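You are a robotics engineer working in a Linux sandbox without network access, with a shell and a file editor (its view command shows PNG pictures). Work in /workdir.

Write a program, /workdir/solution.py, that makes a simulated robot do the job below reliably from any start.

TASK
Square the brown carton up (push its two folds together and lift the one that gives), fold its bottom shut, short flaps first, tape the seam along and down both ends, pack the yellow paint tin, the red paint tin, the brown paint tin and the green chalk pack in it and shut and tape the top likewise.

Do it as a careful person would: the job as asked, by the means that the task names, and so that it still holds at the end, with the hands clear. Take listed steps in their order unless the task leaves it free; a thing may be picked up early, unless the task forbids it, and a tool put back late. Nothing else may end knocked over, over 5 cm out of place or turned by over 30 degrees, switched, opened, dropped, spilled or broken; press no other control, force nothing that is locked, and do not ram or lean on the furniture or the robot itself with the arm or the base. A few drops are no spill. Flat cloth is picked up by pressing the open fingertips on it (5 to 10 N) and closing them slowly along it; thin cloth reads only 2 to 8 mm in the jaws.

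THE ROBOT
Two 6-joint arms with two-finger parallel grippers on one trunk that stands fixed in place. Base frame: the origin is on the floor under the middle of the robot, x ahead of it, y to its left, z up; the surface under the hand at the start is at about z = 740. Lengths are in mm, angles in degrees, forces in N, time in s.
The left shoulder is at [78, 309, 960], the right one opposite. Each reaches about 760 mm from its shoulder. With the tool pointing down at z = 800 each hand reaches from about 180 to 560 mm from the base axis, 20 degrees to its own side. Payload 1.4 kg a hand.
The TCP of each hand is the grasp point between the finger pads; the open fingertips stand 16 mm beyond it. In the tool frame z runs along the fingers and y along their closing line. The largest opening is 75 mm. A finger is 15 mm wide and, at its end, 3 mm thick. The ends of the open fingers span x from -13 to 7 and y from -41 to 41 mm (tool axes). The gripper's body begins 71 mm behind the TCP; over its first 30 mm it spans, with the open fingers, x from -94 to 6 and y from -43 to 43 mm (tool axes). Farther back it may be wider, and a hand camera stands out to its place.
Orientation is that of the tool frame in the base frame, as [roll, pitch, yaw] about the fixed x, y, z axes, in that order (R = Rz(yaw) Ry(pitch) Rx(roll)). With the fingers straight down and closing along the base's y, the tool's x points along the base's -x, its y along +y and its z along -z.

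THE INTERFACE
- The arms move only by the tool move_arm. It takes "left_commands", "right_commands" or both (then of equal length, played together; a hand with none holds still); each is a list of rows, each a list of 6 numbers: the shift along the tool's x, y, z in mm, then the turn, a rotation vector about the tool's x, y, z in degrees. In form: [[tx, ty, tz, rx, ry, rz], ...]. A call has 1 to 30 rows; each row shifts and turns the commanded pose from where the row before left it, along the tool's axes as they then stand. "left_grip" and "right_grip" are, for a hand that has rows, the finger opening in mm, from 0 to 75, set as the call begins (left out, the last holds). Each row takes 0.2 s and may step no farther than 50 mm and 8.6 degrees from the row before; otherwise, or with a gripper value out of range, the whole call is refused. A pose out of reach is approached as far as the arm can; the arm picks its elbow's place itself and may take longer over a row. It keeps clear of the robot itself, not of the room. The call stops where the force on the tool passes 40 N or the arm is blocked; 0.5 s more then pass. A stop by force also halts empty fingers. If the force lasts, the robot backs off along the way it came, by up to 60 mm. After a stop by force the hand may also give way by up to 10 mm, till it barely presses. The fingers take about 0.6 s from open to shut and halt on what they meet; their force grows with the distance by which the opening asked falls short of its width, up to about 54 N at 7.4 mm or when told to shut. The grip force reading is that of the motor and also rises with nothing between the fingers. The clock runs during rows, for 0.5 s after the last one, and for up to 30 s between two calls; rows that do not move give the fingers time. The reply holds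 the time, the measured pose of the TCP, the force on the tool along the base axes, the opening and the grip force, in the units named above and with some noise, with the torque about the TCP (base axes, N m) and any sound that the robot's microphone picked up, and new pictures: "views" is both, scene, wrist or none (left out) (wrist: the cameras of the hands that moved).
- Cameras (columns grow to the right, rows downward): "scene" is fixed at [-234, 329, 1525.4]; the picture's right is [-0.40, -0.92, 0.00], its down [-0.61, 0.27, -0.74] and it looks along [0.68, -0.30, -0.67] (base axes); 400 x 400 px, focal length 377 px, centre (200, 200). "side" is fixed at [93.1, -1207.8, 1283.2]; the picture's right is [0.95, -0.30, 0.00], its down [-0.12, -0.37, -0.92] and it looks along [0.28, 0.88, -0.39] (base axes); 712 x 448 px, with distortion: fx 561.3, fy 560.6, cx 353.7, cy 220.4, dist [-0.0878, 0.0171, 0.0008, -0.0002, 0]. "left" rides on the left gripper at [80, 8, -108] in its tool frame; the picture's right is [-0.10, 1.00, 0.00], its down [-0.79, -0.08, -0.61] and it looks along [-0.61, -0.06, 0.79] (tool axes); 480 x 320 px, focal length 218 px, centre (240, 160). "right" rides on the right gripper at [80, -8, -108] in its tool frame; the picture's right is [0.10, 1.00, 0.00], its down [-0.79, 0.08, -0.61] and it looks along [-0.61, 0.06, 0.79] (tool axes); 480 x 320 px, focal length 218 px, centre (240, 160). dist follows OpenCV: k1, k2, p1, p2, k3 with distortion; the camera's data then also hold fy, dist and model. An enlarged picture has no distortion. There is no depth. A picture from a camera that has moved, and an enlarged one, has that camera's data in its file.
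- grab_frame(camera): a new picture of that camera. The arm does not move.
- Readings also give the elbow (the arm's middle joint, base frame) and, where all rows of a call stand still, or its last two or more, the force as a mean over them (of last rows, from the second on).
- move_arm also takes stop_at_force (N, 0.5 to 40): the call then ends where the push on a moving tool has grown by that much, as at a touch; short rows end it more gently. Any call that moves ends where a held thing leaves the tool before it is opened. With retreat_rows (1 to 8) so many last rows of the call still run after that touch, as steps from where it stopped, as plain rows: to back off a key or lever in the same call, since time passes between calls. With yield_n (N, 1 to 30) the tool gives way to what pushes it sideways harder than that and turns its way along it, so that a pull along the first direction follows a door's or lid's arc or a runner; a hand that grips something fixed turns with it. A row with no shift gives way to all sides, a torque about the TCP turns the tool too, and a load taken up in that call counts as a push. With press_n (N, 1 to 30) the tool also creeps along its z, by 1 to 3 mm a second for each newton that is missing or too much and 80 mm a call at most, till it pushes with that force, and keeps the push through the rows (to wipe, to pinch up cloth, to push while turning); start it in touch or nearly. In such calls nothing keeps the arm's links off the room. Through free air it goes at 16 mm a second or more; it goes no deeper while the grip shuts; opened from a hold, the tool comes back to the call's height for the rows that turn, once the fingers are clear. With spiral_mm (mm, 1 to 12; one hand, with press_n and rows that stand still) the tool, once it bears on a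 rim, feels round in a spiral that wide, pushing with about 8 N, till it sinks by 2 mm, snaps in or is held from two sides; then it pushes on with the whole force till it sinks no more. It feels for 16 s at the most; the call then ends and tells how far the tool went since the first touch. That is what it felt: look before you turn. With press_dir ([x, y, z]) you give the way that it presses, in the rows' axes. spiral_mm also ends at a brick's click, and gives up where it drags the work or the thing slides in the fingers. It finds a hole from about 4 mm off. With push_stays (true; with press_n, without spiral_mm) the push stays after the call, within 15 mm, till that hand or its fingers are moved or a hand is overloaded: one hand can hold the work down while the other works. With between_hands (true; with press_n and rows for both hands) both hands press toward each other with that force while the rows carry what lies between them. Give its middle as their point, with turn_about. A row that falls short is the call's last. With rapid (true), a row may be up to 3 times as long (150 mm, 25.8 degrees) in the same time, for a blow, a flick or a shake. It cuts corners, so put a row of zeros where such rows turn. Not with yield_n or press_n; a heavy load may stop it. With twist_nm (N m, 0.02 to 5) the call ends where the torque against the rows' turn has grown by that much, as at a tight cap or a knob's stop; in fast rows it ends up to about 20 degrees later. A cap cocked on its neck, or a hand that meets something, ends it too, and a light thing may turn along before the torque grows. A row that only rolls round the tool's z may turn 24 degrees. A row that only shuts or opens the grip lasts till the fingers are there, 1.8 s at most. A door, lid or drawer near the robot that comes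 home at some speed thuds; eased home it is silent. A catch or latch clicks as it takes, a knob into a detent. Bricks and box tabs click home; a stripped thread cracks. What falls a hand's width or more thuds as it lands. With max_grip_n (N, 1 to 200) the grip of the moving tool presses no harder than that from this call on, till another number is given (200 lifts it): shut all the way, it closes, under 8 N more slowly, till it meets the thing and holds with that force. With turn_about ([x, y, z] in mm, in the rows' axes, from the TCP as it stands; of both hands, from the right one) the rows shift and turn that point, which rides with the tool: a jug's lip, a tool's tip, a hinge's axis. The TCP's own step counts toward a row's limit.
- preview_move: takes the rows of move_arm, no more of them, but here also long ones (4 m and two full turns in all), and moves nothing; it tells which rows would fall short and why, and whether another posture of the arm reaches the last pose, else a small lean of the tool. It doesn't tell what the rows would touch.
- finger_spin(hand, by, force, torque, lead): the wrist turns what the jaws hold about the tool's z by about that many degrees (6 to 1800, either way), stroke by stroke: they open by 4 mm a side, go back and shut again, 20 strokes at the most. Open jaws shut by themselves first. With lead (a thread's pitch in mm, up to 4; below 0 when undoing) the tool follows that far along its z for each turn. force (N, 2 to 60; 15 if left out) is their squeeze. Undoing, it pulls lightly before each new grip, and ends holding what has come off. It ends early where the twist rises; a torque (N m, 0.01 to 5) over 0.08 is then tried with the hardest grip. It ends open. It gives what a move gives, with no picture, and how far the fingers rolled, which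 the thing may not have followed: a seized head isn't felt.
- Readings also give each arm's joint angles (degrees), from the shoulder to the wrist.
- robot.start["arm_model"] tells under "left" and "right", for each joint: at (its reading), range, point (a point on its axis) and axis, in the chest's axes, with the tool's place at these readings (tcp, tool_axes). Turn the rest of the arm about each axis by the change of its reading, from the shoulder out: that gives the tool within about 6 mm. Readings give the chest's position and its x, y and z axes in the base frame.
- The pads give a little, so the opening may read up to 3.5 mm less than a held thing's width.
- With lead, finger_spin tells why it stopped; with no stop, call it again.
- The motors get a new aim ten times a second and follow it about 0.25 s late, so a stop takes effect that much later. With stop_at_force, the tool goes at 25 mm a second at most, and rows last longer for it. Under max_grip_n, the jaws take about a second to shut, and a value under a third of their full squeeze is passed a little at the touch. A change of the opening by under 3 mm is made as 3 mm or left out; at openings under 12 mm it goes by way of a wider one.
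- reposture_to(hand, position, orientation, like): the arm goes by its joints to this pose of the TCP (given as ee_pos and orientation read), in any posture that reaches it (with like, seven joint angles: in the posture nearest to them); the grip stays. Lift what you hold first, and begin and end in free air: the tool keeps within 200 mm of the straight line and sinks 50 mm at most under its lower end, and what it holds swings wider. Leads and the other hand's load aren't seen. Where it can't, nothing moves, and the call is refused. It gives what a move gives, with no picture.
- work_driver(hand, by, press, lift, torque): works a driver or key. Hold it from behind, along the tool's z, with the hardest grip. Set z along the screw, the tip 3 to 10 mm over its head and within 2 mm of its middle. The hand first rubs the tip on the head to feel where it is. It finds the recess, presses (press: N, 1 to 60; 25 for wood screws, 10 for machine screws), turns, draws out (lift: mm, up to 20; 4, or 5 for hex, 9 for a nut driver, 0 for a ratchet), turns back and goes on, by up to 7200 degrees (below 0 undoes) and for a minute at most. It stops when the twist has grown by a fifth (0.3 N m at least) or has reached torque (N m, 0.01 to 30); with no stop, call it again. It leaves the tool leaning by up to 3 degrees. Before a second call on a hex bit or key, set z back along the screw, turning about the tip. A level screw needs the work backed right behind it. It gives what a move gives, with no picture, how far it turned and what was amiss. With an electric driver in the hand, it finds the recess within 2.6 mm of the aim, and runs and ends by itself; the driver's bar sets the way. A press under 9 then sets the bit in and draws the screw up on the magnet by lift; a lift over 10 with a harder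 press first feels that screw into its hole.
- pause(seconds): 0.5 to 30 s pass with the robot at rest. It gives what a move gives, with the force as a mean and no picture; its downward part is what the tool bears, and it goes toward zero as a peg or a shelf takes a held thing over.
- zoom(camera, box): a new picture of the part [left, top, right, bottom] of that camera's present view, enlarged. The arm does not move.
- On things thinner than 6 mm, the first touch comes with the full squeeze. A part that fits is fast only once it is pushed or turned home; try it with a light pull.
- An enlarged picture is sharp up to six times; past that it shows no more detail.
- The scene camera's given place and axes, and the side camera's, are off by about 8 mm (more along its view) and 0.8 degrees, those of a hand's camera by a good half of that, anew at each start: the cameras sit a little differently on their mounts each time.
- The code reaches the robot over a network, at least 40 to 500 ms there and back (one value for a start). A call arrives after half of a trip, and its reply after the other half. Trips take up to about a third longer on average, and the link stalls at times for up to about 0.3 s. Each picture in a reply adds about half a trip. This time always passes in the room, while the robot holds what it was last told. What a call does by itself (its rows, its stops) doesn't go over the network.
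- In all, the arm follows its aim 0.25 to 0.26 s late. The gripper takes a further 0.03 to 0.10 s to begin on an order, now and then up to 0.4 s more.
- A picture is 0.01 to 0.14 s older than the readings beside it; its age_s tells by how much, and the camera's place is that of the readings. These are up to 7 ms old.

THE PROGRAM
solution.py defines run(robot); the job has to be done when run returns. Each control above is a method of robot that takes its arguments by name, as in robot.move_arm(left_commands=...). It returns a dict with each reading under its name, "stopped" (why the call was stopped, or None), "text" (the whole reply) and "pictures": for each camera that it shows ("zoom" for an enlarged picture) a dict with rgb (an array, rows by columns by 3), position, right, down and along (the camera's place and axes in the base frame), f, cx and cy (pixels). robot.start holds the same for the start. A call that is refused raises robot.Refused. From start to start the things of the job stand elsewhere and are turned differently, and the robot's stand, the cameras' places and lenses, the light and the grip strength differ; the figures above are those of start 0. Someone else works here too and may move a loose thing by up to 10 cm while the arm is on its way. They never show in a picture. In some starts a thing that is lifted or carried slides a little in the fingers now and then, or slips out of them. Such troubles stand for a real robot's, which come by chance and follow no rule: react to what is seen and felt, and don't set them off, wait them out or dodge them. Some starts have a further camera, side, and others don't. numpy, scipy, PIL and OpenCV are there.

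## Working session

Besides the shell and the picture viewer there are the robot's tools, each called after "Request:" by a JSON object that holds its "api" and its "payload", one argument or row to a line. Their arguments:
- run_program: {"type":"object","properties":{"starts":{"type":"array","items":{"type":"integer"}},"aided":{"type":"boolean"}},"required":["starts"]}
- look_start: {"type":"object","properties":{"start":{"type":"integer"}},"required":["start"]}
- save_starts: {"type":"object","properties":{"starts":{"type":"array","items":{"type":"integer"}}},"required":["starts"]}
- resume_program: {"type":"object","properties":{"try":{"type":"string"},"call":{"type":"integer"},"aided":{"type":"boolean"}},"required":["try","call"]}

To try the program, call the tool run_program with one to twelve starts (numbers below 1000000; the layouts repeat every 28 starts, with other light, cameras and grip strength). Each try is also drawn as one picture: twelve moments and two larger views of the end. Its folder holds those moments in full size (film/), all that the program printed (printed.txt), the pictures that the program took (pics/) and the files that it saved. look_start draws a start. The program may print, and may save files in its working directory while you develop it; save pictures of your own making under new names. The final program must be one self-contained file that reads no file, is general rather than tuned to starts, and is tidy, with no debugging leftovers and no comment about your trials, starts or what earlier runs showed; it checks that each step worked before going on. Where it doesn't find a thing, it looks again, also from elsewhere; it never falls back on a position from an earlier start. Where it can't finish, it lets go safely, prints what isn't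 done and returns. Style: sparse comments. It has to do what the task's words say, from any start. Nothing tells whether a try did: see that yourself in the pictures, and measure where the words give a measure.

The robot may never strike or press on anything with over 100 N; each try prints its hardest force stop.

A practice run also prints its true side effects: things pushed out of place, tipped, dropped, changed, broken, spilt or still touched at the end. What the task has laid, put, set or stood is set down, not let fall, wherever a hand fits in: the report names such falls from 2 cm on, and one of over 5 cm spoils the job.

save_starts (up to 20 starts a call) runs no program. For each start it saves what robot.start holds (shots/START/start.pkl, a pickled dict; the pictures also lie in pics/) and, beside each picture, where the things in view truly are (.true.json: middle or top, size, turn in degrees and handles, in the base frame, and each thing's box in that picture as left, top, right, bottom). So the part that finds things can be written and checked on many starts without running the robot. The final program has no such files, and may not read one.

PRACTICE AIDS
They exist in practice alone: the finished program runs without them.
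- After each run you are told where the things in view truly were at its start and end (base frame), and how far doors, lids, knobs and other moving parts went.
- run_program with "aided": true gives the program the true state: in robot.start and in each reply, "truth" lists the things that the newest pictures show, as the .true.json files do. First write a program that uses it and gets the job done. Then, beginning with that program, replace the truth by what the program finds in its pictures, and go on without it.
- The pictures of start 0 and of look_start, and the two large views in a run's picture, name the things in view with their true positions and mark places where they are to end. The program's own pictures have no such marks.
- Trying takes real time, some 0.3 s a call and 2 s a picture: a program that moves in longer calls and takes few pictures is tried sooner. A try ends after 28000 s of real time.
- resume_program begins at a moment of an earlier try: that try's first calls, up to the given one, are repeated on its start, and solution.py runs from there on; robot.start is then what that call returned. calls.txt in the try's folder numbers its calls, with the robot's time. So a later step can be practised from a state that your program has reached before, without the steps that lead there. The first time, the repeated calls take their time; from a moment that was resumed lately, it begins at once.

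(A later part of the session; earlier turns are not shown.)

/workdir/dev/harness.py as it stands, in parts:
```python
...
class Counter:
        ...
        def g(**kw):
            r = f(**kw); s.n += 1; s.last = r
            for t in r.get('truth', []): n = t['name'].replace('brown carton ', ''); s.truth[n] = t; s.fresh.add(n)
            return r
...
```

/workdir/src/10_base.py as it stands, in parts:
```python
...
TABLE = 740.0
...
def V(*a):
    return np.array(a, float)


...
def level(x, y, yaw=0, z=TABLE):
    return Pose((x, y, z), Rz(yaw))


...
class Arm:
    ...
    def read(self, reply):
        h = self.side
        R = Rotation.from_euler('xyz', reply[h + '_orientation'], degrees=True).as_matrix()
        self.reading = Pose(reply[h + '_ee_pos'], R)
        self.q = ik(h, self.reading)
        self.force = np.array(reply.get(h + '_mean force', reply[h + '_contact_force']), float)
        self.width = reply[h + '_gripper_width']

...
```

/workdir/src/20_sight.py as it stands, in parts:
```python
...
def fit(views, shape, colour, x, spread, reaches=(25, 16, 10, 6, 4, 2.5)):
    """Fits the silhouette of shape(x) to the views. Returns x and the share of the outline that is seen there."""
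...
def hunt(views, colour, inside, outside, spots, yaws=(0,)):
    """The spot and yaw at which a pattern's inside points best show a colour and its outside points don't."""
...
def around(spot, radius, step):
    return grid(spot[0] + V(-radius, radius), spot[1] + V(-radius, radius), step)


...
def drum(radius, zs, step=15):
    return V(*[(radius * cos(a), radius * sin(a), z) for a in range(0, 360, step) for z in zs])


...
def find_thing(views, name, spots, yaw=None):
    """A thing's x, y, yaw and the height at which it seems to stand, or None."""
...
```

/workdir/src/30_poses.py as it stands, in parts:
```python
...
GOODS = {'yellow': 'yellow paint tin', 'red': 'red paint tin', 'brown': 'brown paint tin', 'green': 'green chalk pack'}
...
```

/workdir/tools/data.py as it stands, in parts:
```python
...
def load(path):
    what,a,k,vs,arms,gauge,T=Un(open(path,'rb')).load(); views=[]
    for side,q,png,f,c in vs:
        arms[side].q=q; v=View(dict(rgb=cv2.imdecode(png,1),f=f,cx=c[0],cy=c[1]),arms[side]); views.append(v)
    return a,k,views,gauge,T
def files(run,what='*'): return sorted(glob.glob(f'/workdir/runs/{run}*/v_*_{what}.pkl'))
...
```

View /workdir/scratch/a.png

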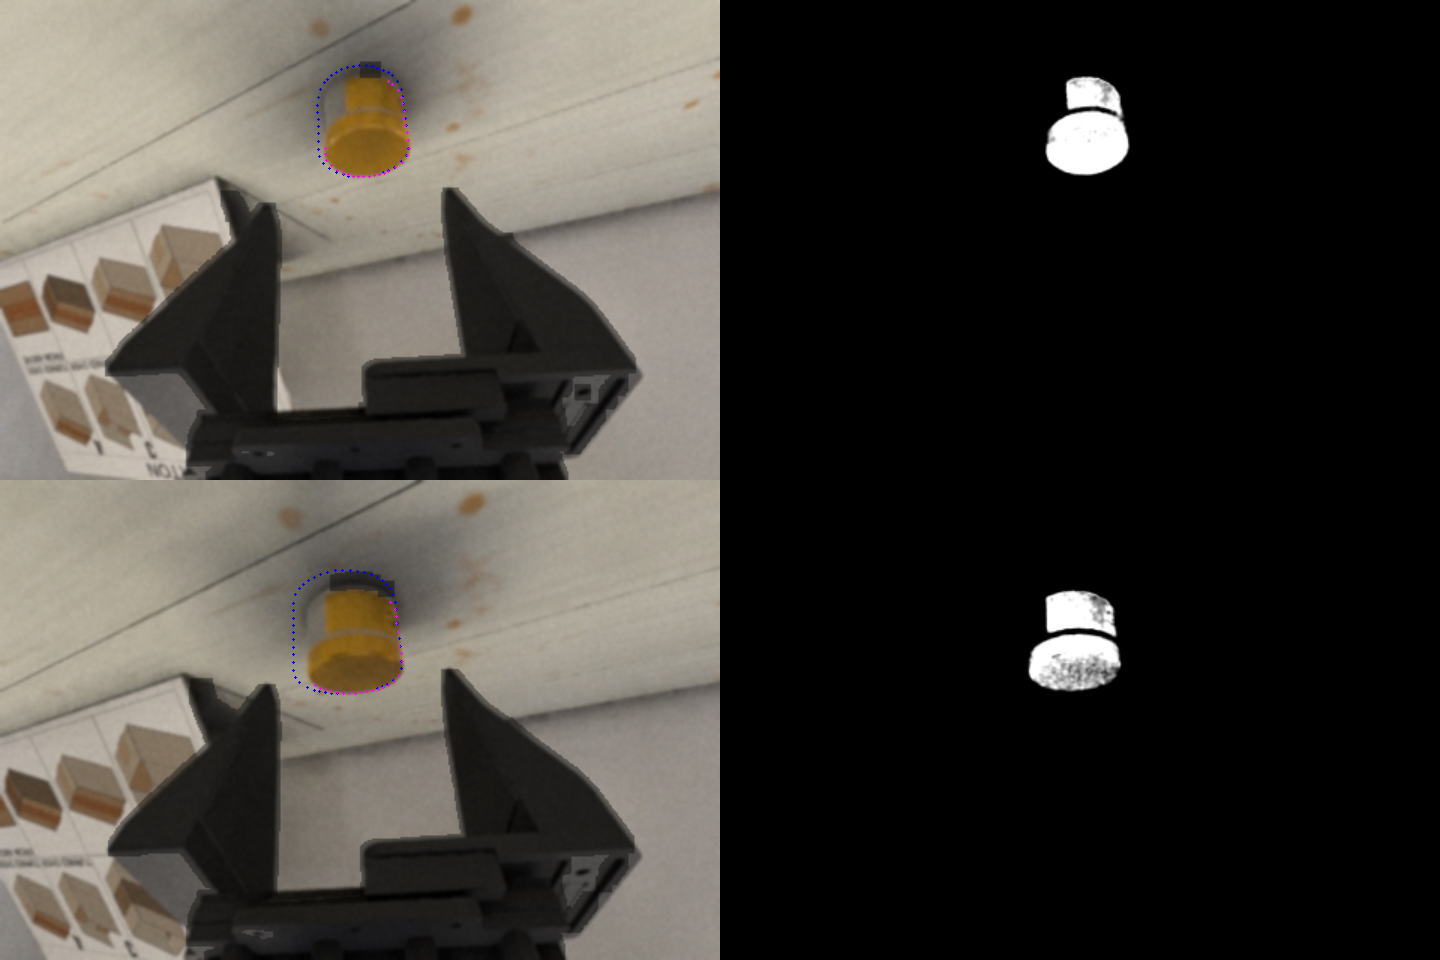

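View /workdir/scratch/b.png

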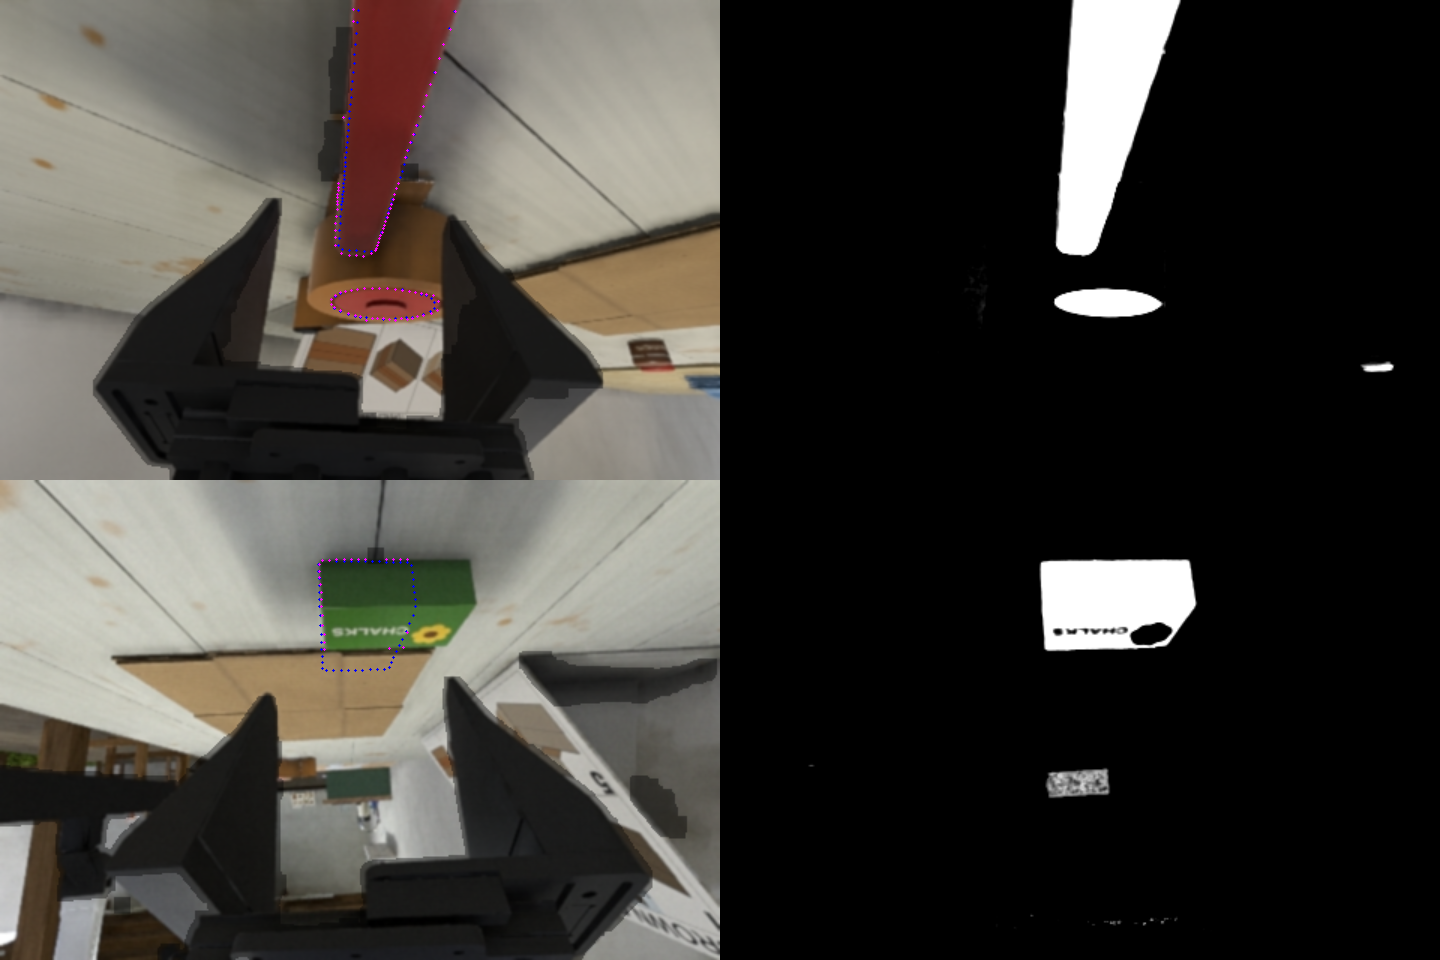

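```bash
cd /workdir; cat > scratch/t3.py <<'E'
exec(open('/workdir/tools/data.py').read())
def variant(views,name,old,mode):
    spots=around(old,20,5)
    if mode=='A': x=find_thing(views,name,spots,old[2]); return x,find_thing.seen
    lid=[drum(24.5,(30,38))]; whole=[drum(24,(3.5,38))]
    inside, outside = np.vstack([drum(19, [38], 30), [0, 0, 38]]), drum(30, [38], 30)
    score,x=hunt(views,name,inside,outside,spots,[0])
    parts=lid if mode in 'BD' else whole
    reaches=(6,4,3,3) if mode in 'BC' else (14,9,6,4,3,3)
    return fit(views, lambda x: [level(*x)(part) for part in parts], name, [*x, TABLE], (8,8,0.001,3), reaches)
rows=[]
for f in files('108','close')+files('100','close'):
    try: a,k,views,g,T=load(f)
    except Exception as e: continue
    name=a[0]
    if name in('gun','green') or GOODS[name] not in T: continue
    t=g(T[GOODS[name]]['centre'])[:2]
    if np.hypot(*(t-a[1][:2]))>30: continue
    r=[variant(views,name,a[1],m) for m in 'ABCD']
    e=[np.hypot(*(x[:2]-t)) if x is not None else 99 for x,s in r]
    rows.append(e+[s for x,s in r]+[x[3] if x is not None else 740 for x,s in r])
    if max(e)>7: print(f[14:],name,V(*e),V(*[s for x,s in r])*100)
rows=np.array(rows); print(len(rows)); print(np.percentile(rows,[0,5,50,90,98],axis=0).round(2).tolist())
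E
python3 scratch/t3.py
```

```text
108_start0/v_0764_close.pkl yellow [7.5 7.8 7.5 7.8] [ 77.6 100.   77.6 100. ]
108_start0/v_0766_close.pkl yellow [8.5 7.3 8.5 7.3] [ 74.1 100.   74.1 100. ]
108_start0/v_0795_close.pkl red [10.5 10.6 10.5 10.6] [100.  82. 100.  82.]
108_start0/v_0797_close.pkl red [10.3 10.1 10.3 10.1] [98.1 80.  98.1 80. ]
108_start0/v_0826_close.pkl brown [9.2 9.2 9.2 9.3] [96.2 88.  96.2 88. ]
108_start0/v_0828_close.pkl brown [9.4 8.9 9.4 9. ] [87. 90. 87. 90.]
108_start1/v_0085_close.pkl yellow [ 4.6 12.9  4.6 12.9] [94.6 59.4 94.6 59.4]
108_start5/v_0111_close.pkl yellow [2.8 8.2 2.8 2.9] [100.   47.6 100.   78.9]
108_start7/v_0150_close.pkl yellow [6.2 8.  6.2 8. ] [94.3 66.7 94.3 66.7]
108_start8/v_0137_close.pkl red [1.7 9.6 1.6 9.6] [97.8 64.3 97.7 64.3]
108_start8/v_0139_close.pkl red [ 0.8 11.3  0.7 11.4] [96.2 58.7 96.2 58.7]
108_start9/v_0139_close.pkl yellow [11.8  4.2  8.4  4.2] [ 50.  100.   51.1 100. ]
108_start9/v_0141_close.pkl yellow [16.2  4.9 14.2  4.9] [55.8 97.5 57.1 95. ]
108_start9/v_0155_close.pkl yellow [ 2.1  5.6 13.7  5.6] [54.5 88.9 41.7 88.9]
108_start9/v_0157_close.pkl yellow [19.9 19.3 20.1  7.6] [45.7 45.2 35.4 75.6]
108_start9/v_0171_close.pkl yellow [ 5.   6.1 13.8  6.1] [47.7 97.2 40.4 97.2]
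108_start9/v_0173_close.pkl yellow [21.3 19.1 20.7  6.3] [44.9 44.2 35.3 92.7]
108_start9/v_0187_close.pkl yellow [99.   8.7 19.4  8.7] [34.8 88.9 40.  88.9]
108_start9/v_0192_close.pkl yellow [ 7.7  9.5 19.5  9.4] [36.2 83.3 39.2 83.3]
108_start9/v_0194_close.pkl yellow [24.1 26.1 26.7 15. ] [46.  41.9 43.4 58.5]
108_start9/v_0208_close.pkl yellow [ 9.8 10.8 21.  10.8] [36.2 66.7 39.2 66.7]
108_start9/v_0210_close.pkl yellow [25.7 32.7 28.2 19.5] [46.7 35.6 42.  56.4]
108_start9/v_0232_close.pkl yellow [ 9.4 11.6 20.4 10.5] [39.1 72.2 39.2 80.6]
108_start9/v_0234_close.pkl yellow [24.7 30.7 26.8 13.4] [46.8 35.6 30.9 61. ]
108_start9/v_0245_close.pkl yellow [ 8.8 13.  22.7 13. ] [41.3 75.  41.2 75. ]
108_start9/v_0247_close.pkl yellow [30.8 26.3 32.2 22.7] [39.3 43.2 27.9 47.6]
108_start9/v_0252_close.pkl yellow [10.6 12.6 22.9 12.5] [40.4 77.8 40.4 77.8]
108_start9/v_0254_close.pkl yellow [31.6 21.9 31.6 21.3] [39.7 40.  39.7 56.1]
108_start9/v_0259_close.pkl yellow [11.4 13.4 23.3 13.5] [40.4 75.  40.4 75. ]
108_start9/v_0261_close.pkl yellow [17.5 36.5 34.3 26. ] [35.4 41.3 27.1 42.9]
108_start9/v_0275_close.pkl yellow [16.4 20.6 27.7 20.7] [39.6 64.9 31.5 66.7]
108_start9/v_0277_close.pkl yellow [99.  33.9 41.7 34.7] [32.7 54.5 27.9 50. ]
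108_start9/v_0282_close.pkl yellow [18.6 20.1 18.  20. ] [38.8 69.4 39.6 72.2]
108_start9/v_0284_close.pkl yellow [41.4 36.5 42.4 37.3] [36.7 43.2 27.9 46.5]
108_start9/v_0300_close.pkl yellow [13.8 17.3 25.1 16.1] [41.3 66.7 30.8 72.2]
108_start9/v_0302_close.pkl yellow [35.3 35.2 36.1 28.2] [39.  42.2 28.3 38.6]
108_start9/v_0307_close.pkl yellow [17.5 20.8 15.6 20.6] [41.3 75.  41.3 75. ]
108_start9/v_0309_close.pkl yellow [40.5 36.6 41.3 36.7] [36.1 44.4 27.4 44.4]
108_start9/v_0314_close.pkl yellow [13.3 16.8 24.6 16. ] [40.4 63.9 31.5 66.7]
108_start9/v_0316_close.pkl yellow [34.2 34.  34.9 30.3] [37.9 37.8 25.8 38.6]
108_start9/v_0321_close.pkl yellow [16.6 22.5 15.7 22.1] [43.2 75.  43.2 77.8]
108_start9/v_0323_close.pkl yellow [99.  32.5 40.4 32.6] [32.8 54.5 27.9 56.8]
108_start9/v_0328_close.pkl yellow [13.1 15.  24.5 15. ] [40.4 66.7 31.5 66.7]
108_start9/v_0330_close.pkl yellow [34.4 28.1 34.9 27.1] [37.9 39.5 27.1 41.9]
108_start9/v_0335_close.pkl yellow [18.6 20.1 16.9 20. ] [41.3 75.  41.3 75. ]
108_start9/v_0337_close.pkl yellow [41.2 35.7 42.3 35.7] [36.7 47.7 27.9 47.7]
108_start9/v_0353_close.pkl yellow [13.5 15.  24.6 14.9] [40.4 66.7 31.5 66.7]
108_start9/v_0355_close.pkl yellow [34.4 31.  33.3 25.6] [38.9 38.6 28.8 42.5]
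108_start9/v_0360_close.pkl yellow [17.9 22.  14.9 21.9] [42.2 75.  43.2 75. ]
108_start9/v_0362_close.pkl yellow [99.  36.3 41.5 35.9] [27.9 42.2 27.9 40. ]
108_start9/v_0367_close.pkl yellow [13.1 13.7 24.3 13.6] [40.4 66.7 41.2 66.7]
108_start9/v_0369_close.pkl yellow [34.3 32.7 34.7 28.6] [35.1 40.9 28.8 39.5]
108_start9/v_0374_close.pkl yellow [13.6 17.4 25.  16.1] [41.3 63.9 30.  69.4]
108_start9/v_0376_close.pkl yellow [34.8 35.6 35.6 28.7] [39.3 40.  25.8 40.9]
108_start9/v_0381_close.pkl yellow [19.5 22.7 18.2 22.8] [42.2 75.  42.2 75. ]
108_start9/v_0383_close.pkl yellow [99.  37.6 43.2 37.7] [35.  47.7 27.9 45.5]
108_start9/v_0388_close.pkl yellow [17.4 21.1 27.9 21. ] [42.9 62.2 31.5 67.6]
108_start9/v_0390_close.pkl yellow [99.  35.5 42.6 35.4] [31.5 52.3 29.5 54.5]
100_start1/v_0090_close.pkl yellow [ 6.8 15.   7.4 15.1] [73.  62.5 73.  62.5]
100_start1/v_0136_close.pkl brown [7.5 6.6 6.6 6.6] [78.4 93.  78.4 93. ]
185
[[0.16, 0.37, 0.13, 0.36, 0.28, 0.36, 0.26, 0.39, 735.75, 734.54, 735.66, 734.36], [0.75, 0.64, 0.63, 0.63, 0.36, 0.42, 0.28, 0.46, 736.94, 736.66, 736.76, 736.59], [3.82, 4.11, 3.66, 4.14, 0.85, 0.77, 0.84, 0.79, 739.99, 739.5, 739.48, 739.13], [24.44, 24.73, 27.81, 21.67, 0.97, 0.98, 0.97, 0.98, 742.25, 741.84, 742.11, 741.82], [99.0, 36.36, 41.86, 35.74, 1.0, 1.0, 1.0, 1.0, 743.35, 742.61, 743.4, 742.56]]
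```

```bash
cd /workdir; awk '$1>=150 && $1<=450' runs/108_start1/log.txt | cut -c1-200; awk '$1>=192 && $1<=226' runs/108_start1/trace.txt | cut -c1-150;  awk '$1>=372 && $1<=386' runs/108_start1/trace.txt | cut -c1-150
```

```text
157 close brown [300. 360.   3.] [299.7 361.6   0.  741.1] 1.00 0.89 true [302.5 358.9 759. ] 116.00 0
158 station squaring_room [ 440 -120  -90] 10.00 -624.93
158 slide ([ 444.4 -287.8  -16.8] [ 442.2 -203.9  -53.4] [ 440. -120.  -90.]) [-16.6   5.    0.    0. ] 10.00
188 look [458 -128 -57.1 r-90 s2 U0,0,-0,-0 L-0,0,-0,0] 0.99 | true [ 459.  -129.6  746.5] y-57.5 t0 s2
188 station squaring_room [ 440 -120  -90] 10.00 -138.89
188 slide ([ 457.8 -128.5  -57.1] [ 448.9 -124.2  -73.6] [ 440. -120.  -90.]) [3.6 5.  0.  0. ] 10.00
208 look [464 -117 -65.2 r-90 s2 U0,0,-0,-0 L-0,0,0,0] 0.96 | true [ 463.6 -118.1  746.5] y-65.5 t0 s2
208 station squaring_room [ 440 -120  -90] 10.00 -91.22
208 slide ([ 463.8 -116.6  -65.2] [ 449.5 -118.7  -80.1] [ 440. -120.  -90.]) [7.6 5.  0.  0. ] 10.00
227 look [464 -116 -65.2 r-90 s2 U0,0,-0,-0 L-0,0,0,0] 0.93 | true [ 463.6 -117.1  746.5] y-65.5 t0 s2
227 station squaring_room [ 440 -120  -90] 10.00 -91.15
227 slide ([ 464.  -116.3  -65.2] [ 449.6 -118.5  -80.1] [ 440. -120.  -90.]) [7.6 5.  0.  0. ] 10.00
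246 look [464 -116 -65.8 r-90 s2 U0,0,-0,-0 L-0,0,0,0] 0.94 | true [ 464.1 -117.6  746.5] y-66.5 t0 s2
300 calibrate [ 461.1 -119.9  -66.2] 0.98 true [ 470.2 -113.2] -65.75 [-0.1 -0.4  0.3 -0.9 -1.6  2.5] [-0.7 -0.8  0.7  2.4  0.9 -0.3]
300 == 1 square the carton up t494 real 299 cpu 12
300 station squaring_room [ 440 -120  -90] 10.00 -83.19
300 slide ([ 461.1 -119.9  -66.2] [ 448.4 -120.   -80.5] [ 440. -120.  -90.]) [8.1 5.  0.  0. ] 10.00
319 look [462 -114 -68.8 r-90 s2 U0,0,-0,-0 L-0,0,0,0] 0.95 | true [ 461.9 -114.8  746.5] y-68.5 t0 s2
319 station squaring_room [ 440 -120  -90] 10.00 -65.74
319 slide ([ 462.4 -113.8  -68.8] [ 449.  -117.5  -81.5] [ 440. -120.  -90.]) [9.4 5.  0.  0. ] 10.00
338 look [454 -116 -70.0 r-90 s2 U0,0,-0,-0 L-0,0,0,0] 0.93 | true [ 454.4 -118.2  746.5] y-69.5 t0 s2
338 station squaring_room [ 440 -120  -90] 10.00 -45.02
338 slide ([ 454.4 -116.1  -70. ] [ 447.2 -118.1  -80. ] [ 440. -120.  -90.]) [10.  5.  0.  0.] 10.00
356 look [455 -116 -71.4 r-90 s2 U0,0,-0,-0 L-0,0,0,0] 0.91 | true [ 455.9 -118.7  746.5] y-71.5 t0 s2
356 station squaring_room [ 440 -120  -90] 10.00 -36.51
356 slide ([ 455.3 -116.3  -71.4] [ 447.7 -118.1  -80.7] [ 440. -120.  -90.]) [10.7  5.   0.   0. ] 10.00
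374 look [460 -114 -75.6 r-90 s2 U0,0,-0,-0 L-0,0,0,0] 0.89 | true [ 459.9 -116.2  746.5] y-75.5 t0 s2
376 TRAVEL AGAIN right [ 0.1 -1.2  1.7 -5.   0.4 -0.2]
377 SHORT 377 (row 1 (row 1: joint 4 at its end (1 is at the shoulder); short by 10.0 mm and 4.0 degrees))
377 TRAVEL AGAIN right [ 0.1 -1.1  2.6 -5.   0.2 -0.2]
377 TROUBLE the arm does not get where it is sent square push_folds feel_for_fold travel
383 SHORT 383 (row 1 (row 1: joint 4 at its end (1 is at the shoulder); short by 32.0 mm and 3.0 degrees))
383   LIMIT right [-26.4  -9.   85.   11.  106.   62.  -28. ]
383 TRAVEL AGAIN right [ 14.   75.7 -47.8   4.7 -27.2  -2.1]
384 TRAVEL AGAIN right [ 0.2  4.9 -8.2  6.7  2.7 -2.8]
391 look [458 -93 -78.1 r-90 s2 U0,0,-0,-0 L-0,0,0,0] 0.92 | true [459.1 -95.2 746.5] y-78.5 t0 s2
391 station squaring_room [ 440 -120  -90] 10.00 10
399 fold 7.71 0.12
400 span 2.20 -1.85
401 span 38.20 -1.16
402 span 102.20 -3.06
414 look [453 -28 -78.1 r-90 s85 U0,3,-1,1 L-0,1,0,1] 0.97 | true [451.2 -27.7 813.5] y-77.5 t0 s85
414 == 2 stand it on its top t706 real 421 cpu 15
414 station standing_room [390  30 -84] 10.00 -96.49
417 pinch left 2.70
428 look [392 34 -84.4 r0 s77 U1,1,-4,-1 L-0,1,-0,1] 0.91 | true [387.7  34.9 861. ] y-83.5 t90 s76 kb=-5
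428 == 3 fold the bottom's short flaps t742 real 441 cpu 16
428 station short_flaps_room [405   0 -90] 10.00 10
431 pinch left 2.70
449 short right [  6.2  14.3  20.8  27.4  38.2  55.2  76.9 108.8 129.1 143.9 150.1 156.6] 7.21
192 r tip [ 445.6 -130.   749. ] err [-6.6 -1.4  2.3] rot [-0.9  1.3  1.4] F [ 0.  0. -8.] [ 0.6 -0.2  8.3] w 74.8
193 r tip [ 442.6 -132.4  750. ] err [-6.5 -5.4  3.2] rot [-1.3  1.2  0.7] F [ 1.3  0.3 -8. ] [ 0.2 -1.   8.6] w 74.8
194 r tip [ 440.6 -131.5  749.9] err [-5.5 -6.2  3.2] rot [-1.2  1.1  0.4] F [ 2.6  1.4 -8. ] [-1.  -3.3  8.7] w 74.8
195 r tip [ 448.2 -121.6  749.9] err [5.2 1.9 3.2] rot [ 0.2 -1.1  0.2] F [ 3.7  2.6 -8. ] [-2.3 -3.6  8.2] w 74.8
196 r tip [ 450.5 -118.2  750.2] err [10.5  3.6  3.5] rot [ 0.4 -2.4 -0.1] F [ 2.7  2.2 -8. ] [5.2 0.2 5.8] w 74.8
197 r tip [ 447.5 -117.5  750. ] err [10.5  2.6  3.3] rot [ 0.2 -2.5  0. ] F [ 0.6  1.5 -8. ] [4.8 0.7 6.6] w 74.8
198 r tip [ 446.  -117.5  749.8] err [9.  2.7 3.1] rot [ 0.1 -2.2 -0.3] F [-1.5  1.  -8. ] [8.6 1.6 7. ] w 74.8
199 r tip [ 438.  -118.5  749.2] err [1.  1.7 2.5] rot [-0.1 -0.8 -0.6] F [-3.3  0.4 -8. ] [ 1.2 -2.   8.6] w 74.8
200 r tip [ 437.9 -118.6  749.2] err [0.9 1.6 2.5] rot [-0.1 -0.7 -0.6] F [-3.5  0.1 -8. ] [ 4.  -0.3  8.1] w 74.8
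201 r tip [ 437.  -119.9  808. ] err [-0.   0.2 -1.7] rot [-0.6  0.2 -0.1] F [0. 0. 0.] [-1.2 -2.  -2.4] w 75.1
202 r tip [ 303.5 -402.6 1024.9] err [ 0.8 -2.7  0.6] rot [-0.3  0.1 -0.2] F [0. 0. 0.] [1.8 0.  1.1] w 75.1
203 l tip [331.1 -27.8 959.7] err [-4.4 -1.4  1. ] rot [-0.1  0.5 -0.2] F [0. 0. 0.] [-4.1  5.5 -3.2] w 75.1
205 l tip [ 301.1  402.7 1024.2] err [-1.7  2.7 -0. ] rot [0.  0.3 0.7] F [0. 0. 0.] [ 0.  -0.4 -0.7] w 75.1
206 r tip [ 333.  -212.   958.4] err [-2.1  1.   0.6] rot [-0.1  0.3  0.4] F [0. 0. 0.] [4.4 1.1 2.7] w 75.1
208 r tip [ 302.1 -401.8 1026.2] err [-0.7 -1.8  1.9] rot [ 0.1  0.1 -0. ] F [0. 0. 0.] [-4.3  2.7 -5. ] w 75.1
209 r tip [ 461.8 -115.1  803. ] err [0.5 3.2 3.3] rot [ 0.2 -0.2  0.6] F [0. 0. 0.] [-10.5  -5.2  -0.3] w 75.1
210 r tip [ 460.  -115.5  762.9] err [-1.3  2.8  3.2] rot [ 0.1 -0.1  0.5] F [0. 0. 0.] [0.9 1.3 1.7] w 75.1
211 r tip [ 455.3 -118.   748.3] err [-6.   0.2  1.6] rot [-0.5  0.9  0.4] F [ 0.  0. -8.] [-4.6 -2.8 11.9] w 75.1
212 r tip [ 453.1 -118.5  749.1] err [-3.3  0.2  2.4] rot [-0.3  0.4  1.8] F [ 0.  0. -8.] [ 1.9 -0.5  8.4] w 74.8
213 r tip [ 449.9 -121.4  749.6] err [-1.7 -2.3  2.9] rot [-0.5  0.4 -0.3] F [ 0.7 -0.  -8. ] [4.3 1.3 8.3] w 74.8
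214 r tip [ 446.7 -122.8  749.7] err [ 0.1 -3.2  3. ] rot [-0.4  0.4 -0.1] F [ 1.   0.4 -8. ] [-0.9 -1.8  9.7] w 74.8
215 r tip [ 443.2 -123.   749.8] err [ 1.4 -3.   3.1] rot [-0.2  0.  -0.2] F [ 1.   1.1 -8. ] [ 2.3 -0.2  7.7] w 74.8
216 r tip [ 439.5 -123.3  749.6] err [ 2.5 -2.9  2.8] rot [-0.2 -0.  -0.4] F [ 0.7  1.7 -8. ] [ 5.4 -0.4  9. ] w 74.8
217 r tip [ 439.2 -122.7  749.8] err [ 2.2 -2.3  3.1] rot [ 0.1 -0.1 -0.5] F [ 0.2  2.3 -8. ] [ 5.1 -0.3  7.7] w 74.8
218 r tip [ 438.9 -122.5  749.7] err [ 1.9 -2.1  3. ] rot [ 0.1 -0.1 -0.5] F [-0.2  2.7 -8. ] [ 1.7 -2.6  7.6] w 74.8
219 r tip [ 438.8 -122.3  749.7] err [ 1.8 -1.9  3. ] rot [ 0.2 -0.1 -0.4] F [-0.6  3.1 -8. ] [ 0.3 -2.8  8.3] w 74.8
220 r tip [ 437.7 -125.1  807.7] err [ 0.7 -4.7 -2. ] rot [-0.4  0.4 -0.5] F [0. 0. 0.] [-4.7 -2.8 -1.8] w 75.1
221 r tip [ 304.7 -401.5 1023.1] err [ 1.9 -1.5 -1.1] rot [-0.3 -0.  -0. ] F [0. 0. 0.] [ 3.  -0.4  2. ] w 75.1
222 l tip [333.1 -27.  960.5] err [-2.4 -0.6  1.8] rot [-0.1  0.3 -0.1] F [0. 0. 0.] [-4.5  6.  -2.7] w 75.1
224 l tip [ 299.9  400.  1025. ] err [-2.9 -0.   0.7] rot [-0.1  0.1  0.3] F [0. 0. 0.] [5.4 1.3 3.2] w 75.1
225 r tip [ 334.2 -212.5  958.7] err [-0.9  0.5  0.9] rot [-0.1  0.2  0.6] F [0. 0. 0.] [4.9 0.8 3. ] w 75.1
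372 r tip [ 332.4 -211.4  962.2] err [-3.1  1.7  3.5] rot [ 0.1 -0.2  0.3] F [0. 0. 0.] [4.4 1.3 2.4] w 75.1
374 r tip [ 302.8 -402.4 1027.4] err [-0.  -2.4  3.1] rot [ 0.1 -0.  -0.1] F [0. 0. 0.] [-1.4  1.2 -0.7] w 75.1
375 l tip [410.7  61.4 813. ] err [-3.5 -2.6  3. ] rot [0.2 0.2 0.1] F [0. 0. 0.] [3.9 0.3 1.2] w 0.0
376 r tip [ 464.4 -290.7  748.5] err [14.  -2.8 -7.8] rot [-1.  -4.5  0.4] F [0. 0. 0.] [-0.1 -0.1 -1.7] w 0.0
377 r tip [ 460.1 -289.7  746.2] err [  9.7  -1.8 -10.1] rot [-0.6 -3.6  0.3] F [0. 0. 0.] [-2.   0.  -0.4] w 0.0
378 l tip [407.8  56.9 813.3] err [-2.3 -3.8  0.7] rot [-0.1  0.3 -0. ] F [0. 0. 0.] [ 3.3 -1.  -0.8] w 0.0
379 l tip [405.7  56.8 812.3] err [-4.5 -3.9 -0.3] rot [-0.1  0.6 -0.1] F [0. 0. 0.] [ 4.5 -0.8 -1.4] w 11.9
380 l tip [ 302.1  399.2 1025.6] err [-0.7 -0.8  1.4] rot [-0.3  0.1  0.7] F [0. 0. 0.] [-0.4 -0.4 -2.4] w 74.2
381 r tip [ 455.1 -288.6  744.1] err [-5.   0.9 -2.2] rot [ 0.1  1.2 -0. ] F [0. 0. 0.] [ 3.8 -0.5 -1.4] w 0.0
382 r tip [ 455.5 -286.4  745.8] err [-4.5  3.1 -0.4] rot [ 0.3  1.6 -1.1] F [0. 0. 0.] [-2.8  0.3  0.9] w 11.9
383 r tip [ 458.5 -274.4  763.6] err [ 155.7  125.6 -260.6] rot [34.8 23.5 12. ] F [0. 0. 0.] [7.8 2.2 0.1] w 74.5
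384 r tip [ 303.2 -410.4 1038.6] err [  0.4 -10.4  14.3] rot [-1.6  4.2  2.6] F [0. 0. 0.] [ 4.9 -1.2  3.9] w 75.1
385 r tip [ 302.8 -403.4 1023.6] err [ 0.  -3.4 -0.7] rot [-0.7 -0.1 -0.6] F [0. 0. 0.] [ 4.4 -2.   3.1] w 75.1
386 l tip [353.5 -22.8 958.9] err [-2.6 -2.4  1.2] rot [-0.2  0.4 -0.1] F [0. 0. 0.] [-2.7  3.8 -1.6] w 74.2
```

```bash
cd /workdir; for s in 0 2 4 7 8; do echo "-- $s"; grep -E "slide|span|fold \-?[0-9]|squaring_room|r-90|calibrate" runs/108_start$s/log.txt | cut -c1-190; done
```

```text
-- 0
38 calibrate [ 370.1 -266.8 -108.8] 0.99 true [ 367.4 -273.4] -110.42 [-1.2  0.2  0.3  3.8 -0.8 -1. ] [ 0.6 -0.7 -0.4 -3.2 -0.7  3.1]
152 look [370 -267 -108.4 r-90 s2 U-0,-0,-0,-0 L0,0,-0,-0] 0.99 | true [ 369.7 -266.9  746.5] y-108.4 t0 s2
180 station squaring_room [ 335 -270 -108] 10.00 -7.43
180 slide ([ 370.5 -267.1 -108.4] [ 346.8 -269.  -108.1] [ 335. -270. -108.]) [20.2  5.   0.   0. ] 10.00
197 look [338 -271 -108.0 r-90 s2 U-0,-0,-0,-0 L0,0,-0,-0] 0.99 | true [ 337.3 -270.9  746. ] s2
197 station squaring_room [ 335 -270 -108] 10.00 9.42
218 TROUBLE the arm was stopped (by the other arm) make_room calibrate study travel move send send
229 look [338 -271 -108.0 r-90 s2 U-0,-0,-0,-0 L0,0,0,-0] 0.99 | true [ 337.3 -270.9  746.5] y-108.4 t0 s2
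229 station squaring_room [ 335 -270 -108] 10.00 9.39
281 calibrate [ 336.4 -272.1 -109.3] 0.95 true [ 334.8 -276.2] -109.89 [-1.3 -0.5  0.4  4.2 -1.2 -1.7] [ 0.2 -0.5  0.2 -3.9 -0.5  3.9]
281 station squaring_room [ 365 -150  -96] 7.87 7.60
281 slide ([ 336.4 -272.1 -109.3] [ 352.3 -204.3 -101.9] [ 365. -150.  -96.]) [26.7  5.   0.   0. ] 10.00
305 look [359 -159 -104.6 r-90 s2 U-0,-0,0,-0 L0,0,0,0] 1.00 | true [ 358.  -161.2  746.5] y-104.4 t0 s2
305 station squaring_room [ 365 -150  -96] 7.87 -1.19
305 slide ([ 358.6 -159.1 -104.6] [ 362.9 -153.   -98.9] [ 365. -150.  -96.]) [24.3  5.   0.   0. ] 10.00
322 look [359 -158 -104.3 r-90 s2 U-0,-0,0,-0 L0,0,0,0] 1.01 | true [ 358.5 -159.2  746. ] s2
322 station squaring_room [ 365 -150  -96] 7.87 -0.30
322 slide ([ 358.7 -158.1 -104.3] [ 362.9 -152.7  -98.8] [ 365. -150.  -96.]) [24.1  5.   0.   0. ] 10.00
339 look [364 -152 -99.6 r-90 s2 U-0,-0,0,-0 L0,0,0,0] 1.01 | true [ 363.9 -153.2  746. ] s2
339 station squaring_room [ 365 -150  -96] 7.87 6.89
347 fold 8.42 0.52
348 span 2.20 0.44
349 span 38.20 0.07
350 span 102.20 0.94
362 look [384 -63 -100.0 r-90 s84 U-1,-2,-1,-1 L0,1,-1,0] 0.97 | true [383.5 -65.  813.5] y-99.4 t0 s84
-- 2
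40 calibrate [ 343.  -144.2  -87.7] 0.97 true [ 353.9 -144. ] -88.28 [ 0.5 -0.2 -0.1  2.4  2.5  1.6] [ 0.1 -0.6 -0.1  2.3  0.2 -2.6]
161 station squaring_room [ 440 -120  -90] 10.00 -1.10
161 slide ([ 343.  -144.2  -87.7] [ 398.4 -130.4  -89. ] [ 440. -120.  -90.]) [18.8  5.   0.   0. ] 10.00
182 look [456 -116 -93.1 r-90 s2 U0,-0,-0,-0 L-0,0,0,0] 1.02 | true [ 456.8 -116.5  746.5] y-92.4 t0 s2
182 station squaring_room [ 440 -120  -90] 10.00 10
235 calibrate [ 456.8 -116.3  -92.9] 0.98 true [ 468.2 -117.1] -93.43 [ 0.3 -0.3  0.1  2.1  2.4  1.3] [ 0.2 -1.   0.8  1.6  0.2 -2.2]
235 station squaring_room [ 440 -120  -90] 10.00 10
243 fold 8.95 -4.54
245 fold 11.67 -0.89
246 span 2.20 -0.65
247 span 38.20 -1.63
248 span 102.20 -2.21
260 look [462 -39 -91.5 r-90 s80 U-1,4,-1,-1 L0,1,0,1] 1.00 | true [462.4 -39.1 812.5] y-91.5 t0 s80
-- 4
38 calibrate [ 368.  -226.6  -89.6] 0.98 true [ 370. -230.] -90.00 [-0.1 -0.   0.6 -1.5 -0.  -1.4] [-0.1 -0.9  0.2 -0.5 -1.3 -0.4]
154 station squaring_room [ 440 -120  -90] 10.00 -8.91
154 slide ([ 368.  -226.6  -89.6] [ 408.  -167.4  -89.8] [ 440. -120.  -90.]) [19.8  5.   0.   0. ] 10.00
177 look [440 -125 -95.1 r-90 s2 U0,-0,0,-0 L-0,0,0,0] 1.02 | true [ 440.7 -125.1  746.5] y-94.6 t0 s2
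177 station squaring_room [ 440 -120  -90] 10.00 10
229 calibrate [ 444.  -128.3  -95.3] 0.96 true [ 444.  -129.3] -95.71 [-0.4  0.2  0.3 -1.7 -0.4 -2.5] [-0.6 -1.1  0.7 -1.1 -1.3 -1. ]
229 station squaring_room [ 440 -120  -90] 10.00 10
236 fold 7.74 -2.92
238 fold 9.49 -0.97
239 span 2.20 0.61
240 span 38.20 -1.49
241 span 102.20 -1.67
253 look [471 -0 -96.9 r-90 s83 U-1,2,-0,-3 L0,1,1,3] 0.92 | true [468.7  -1.3 813. ] y-97.6 t0 s83
-- 7
39 calibrate [ 325.1 -242.2  -63.7] 0.96 true [ 328.4 -242.5] -63.18 [ 0.1 -0.6  0.3 -0.7  0.3 -3.6] [-0.2 -0.  -0.7  1.3 -0.7 -2.2]
175 look [325 -241 -63.8 r-90 s2 U0,0,-0,-0 L0,-0,0,0] 1.03 | true [ 325.2 -242.2  746.5] y-63.5 t0 s2
201 station squaring_room [ 425 -150  -84] 10.00 -24.08
201 slide ([ 325.5 -240.5  -63.8] [ 375.2 -195.3  -73.9] [ 425. -150.  -84.]) [9.9 5.  0.  0. ] 10.00
225 look [433 -150 -79.3 r-90 s2 U0,0,-0,-0 L0,-0,0,0] 1.00 | true [ 433.  -151.7  746.5] y-79.5 t0 s2
225 station squaring_room [ 425 -150  -84] 10.00 0.31
225 slide ([ 432.8 -150.   -79.3] [ 428.9 -150.   -81.7] [ 425. -150.  -84.]) [17.7  5.   0.   0. ] 10.00
241 look [433 -150 -79.3 r-90 s2 U0,0,-0,-0 L0,-0,0,0] 1.01 | true [ 433.  -151.7  746.5] y-79.5 t0 s2
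241 station squaring_room [ 425 -150  -84] 10.00 0.22
241 slide ([ 432.8 -149.7  -79.3] [ 428.9 -149.8  -81.6] [ 425. -150.  -84.]) [17.6  5.   0.   0. ] 10.00
257 look [433 -150 -79.2 r-90 s2 U0,0,-0,-0 L0,-0,0,0] 1.00 | true [ 433.  -151.7  746.5] y-79.5 t0 s2
257 station squaring_room [ 425 -150  -84] 10.00 0.16
257 slide ([ 432.9 -149.5  -79.2] [ 428.9 -149.8  -81.6] [ 425. -150.  -84.]) [17.6  5.   0.   0. ] 10.00
273 look [433 -149 -79.3 r-90 s2 U0,0,-0,-0 L0,-0,0,0] 1.00 | true [ 433.  -151.7  746.5] y-79.5 t0 s2
326 calibrate [ 432.6 -149.8  -79.1] 0.93 true [ 435.7 -151.3] -79.03 [-0.1 -0.3  0.6 -1.2  0.2 -3.5] [-0.5 -0.9  0.1  0.8 -0.8 -2.5]
326 station squaring_room [ 425 -150  -84] 10.00 0.13
326 slide ([ 432.6 -149.8  -79.1] [ 428.8 -149.9  -81.6] [ 425. -150.  -84.]) [17.6  5.   0.   0. ] 10.00
342 look [433 -149 -79.3 r-90 s2 U0,0,-0,-0 L0,-0,-0,0] 1.00 | true [ 432.4 -149.5  746.5] y-79.1 t0 s2
342 station squaring_room [ 425 -150  -84] 10.00 0.30
342 slide ([ 432.6 -149.2  -79.3] [ 428.8 -149.6  -81.6] [ 425. -150.  -84.]) [17.6  5.   0.   0. ] 10.00
358 look [432 -149 -79.2 r-90 s2 U0,0,-0,-0 L0,-0,0,0] 1.00 | true [ 432.4 -149.   746.5] y-79.1 t0 s2
358 station squaring_room [ 425 -150  -84] 10.00 0.34
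358 slide ([ 432.3 -149.5  -79.2] [ 428.7 -149.7  -81.6] [ 425. -150.  -84.]) [17.6  5.   0.   0. ] 10.00
374 look [432 -150 -79.3 r-90 s2 U0,0,-0,-0 L0,-0,0,0] 1.00 | true [ 432.4 -149.5  746.5] y-79.1 t0 s2
374 station squaring_room [ 425 -150  -84] 10.00 0.46
374 slide ([ 432.4 -149.6  -79.3] [ 428.7 -149.8  -81.7] [ 425. -150.  -84.]) [17.7  5.   0.   0. ] 10.00
390 look [432 -149 -79.3 r-90 s2 U0,0,-0,-0 L0,-0,0,0] 1.00 | true [ 432.4 -149.5  746.5] y-79.1 t0 s2
397 fold 8.24 -1.35
398 span 2.20 1.59
399 span 38.20 0.66
400 span 102.20 -8.63
412 look [424 -68 -78.9 r-90 s86 U-0,2,-0,0 L0,-0,0,1] 0.98 | true [423.  -68.  813.5] y-79.1 t0 s86
-- 8
39 calibrate [ 399.  -168.  -106.6] 0.94 true [ 411.2 -169. ] -106.81 [-0.   0.3  0.7  1.8  0.4  1. ] [-0.2 -0.5  1.1  0.8 -0.9 -1.3]
161 station squaring_room [ 440 -120  -90] 10.00 -0.03
161 slide ([ 399.  -168.  -106.6] [ 419.5 -144.   -98.3] [ 440. -120.  -90.]) [28.3  5.   0.   0. ] 10.00
181 look [430 -131 -106.1 r-90 s2 U0,-0,-0,-0 L-0,0,0,0] 0.99 | true [ 431.6 -129.9  746.5] y-106.8 t0 s2
181 station squaring_room [ 440 -120  -90] 10.00 5.35
181 slide ([ 430.5 -130.8 -106.1] [ 435.2 -125.4  -98.1] [ 440. -120.  -90.]) [28.1  5.   0.   0. ] 10.00
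199 look [436 -125 -106.2 r-90 s2 U0,-0,-0,-0 L0,0,0,0] 1.00 | true [ 437.1 -124.9  746.5] y-106.8 t0 s2
199 station squaring_room [ 440 -120  -90] 10.00 0.62
199 slide ([ 435.7 -125.2 -106.2] [ 437.8 -122.6  -98.1] [ 440. -120.  -90.]) [28.1  5.   0.   0. ] 10.00
217 look [436 -125 -106.0 r-90 s2 U0,-0,-0,-0 L0,0,0,0] 1.00 | true [ 437.6 -124.9  746.5] y-106.8 t0 s2
217 station squaring_room [ 440 -120  -90] 10.00 1.63
217 slide ([ 436.2 -125.1 -106. ] [ 438.1 -122.6  -98. ] [ 440. -120.  -90.]) [28.  5.  0.  0.] 10.00
235 look [436 -125 -105.4 r-90 s2 U0,-0,-0,-0 L0,0,0,0] 0.99 | true [ 437.6 -124.4  746.5] y-105.8 t0 s2
288 calibrate [ 437.1 -123.6 -105.6] 0.93 true [ 450.  -125.6] -105.71 [-0.2  0.2  0.4  2.2  0.5  0.7] [-0.3 -0.4  1.3  0.4 -1.  -1.4]
288 station squaring_room [ 440 -120  -90] 10.00 2.06
288 slide ([ 437.1 -123.6 -105.6] [ 438.6 -121.8  -97.8] [ 440. -120.  -90.]) [27.8  5.   0.   0. ] 10.00
306 look [437 -123 -104.1 r-90 s2 U0,0,-0,-0 L0,0,0,-0] 0.95 | true [ 438.2 -122.5  746.5] y-104.9 t0 s2
306 station squaring_room [ 440 -120  -90] 10.00 10
316 fold 7.92 -2.24
318 fold 9.27 -0.55
319 span 2.20 -2.80
320 span 38.20 -4.26
321 span 102.20 -2.51
334 look [468 -15 -104.9 r-90 s62 U1,5,-1,-2 L0,2,1,1] 0.94 | true [468.  -15.4 805. ] y-104.9 t0 s61grep: warning: stray \ before -
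grep: warning: stray \ before -
grep: warning: stray \ before -
grep: warning: stray \ before -
grep: warning: stray \ before -
```

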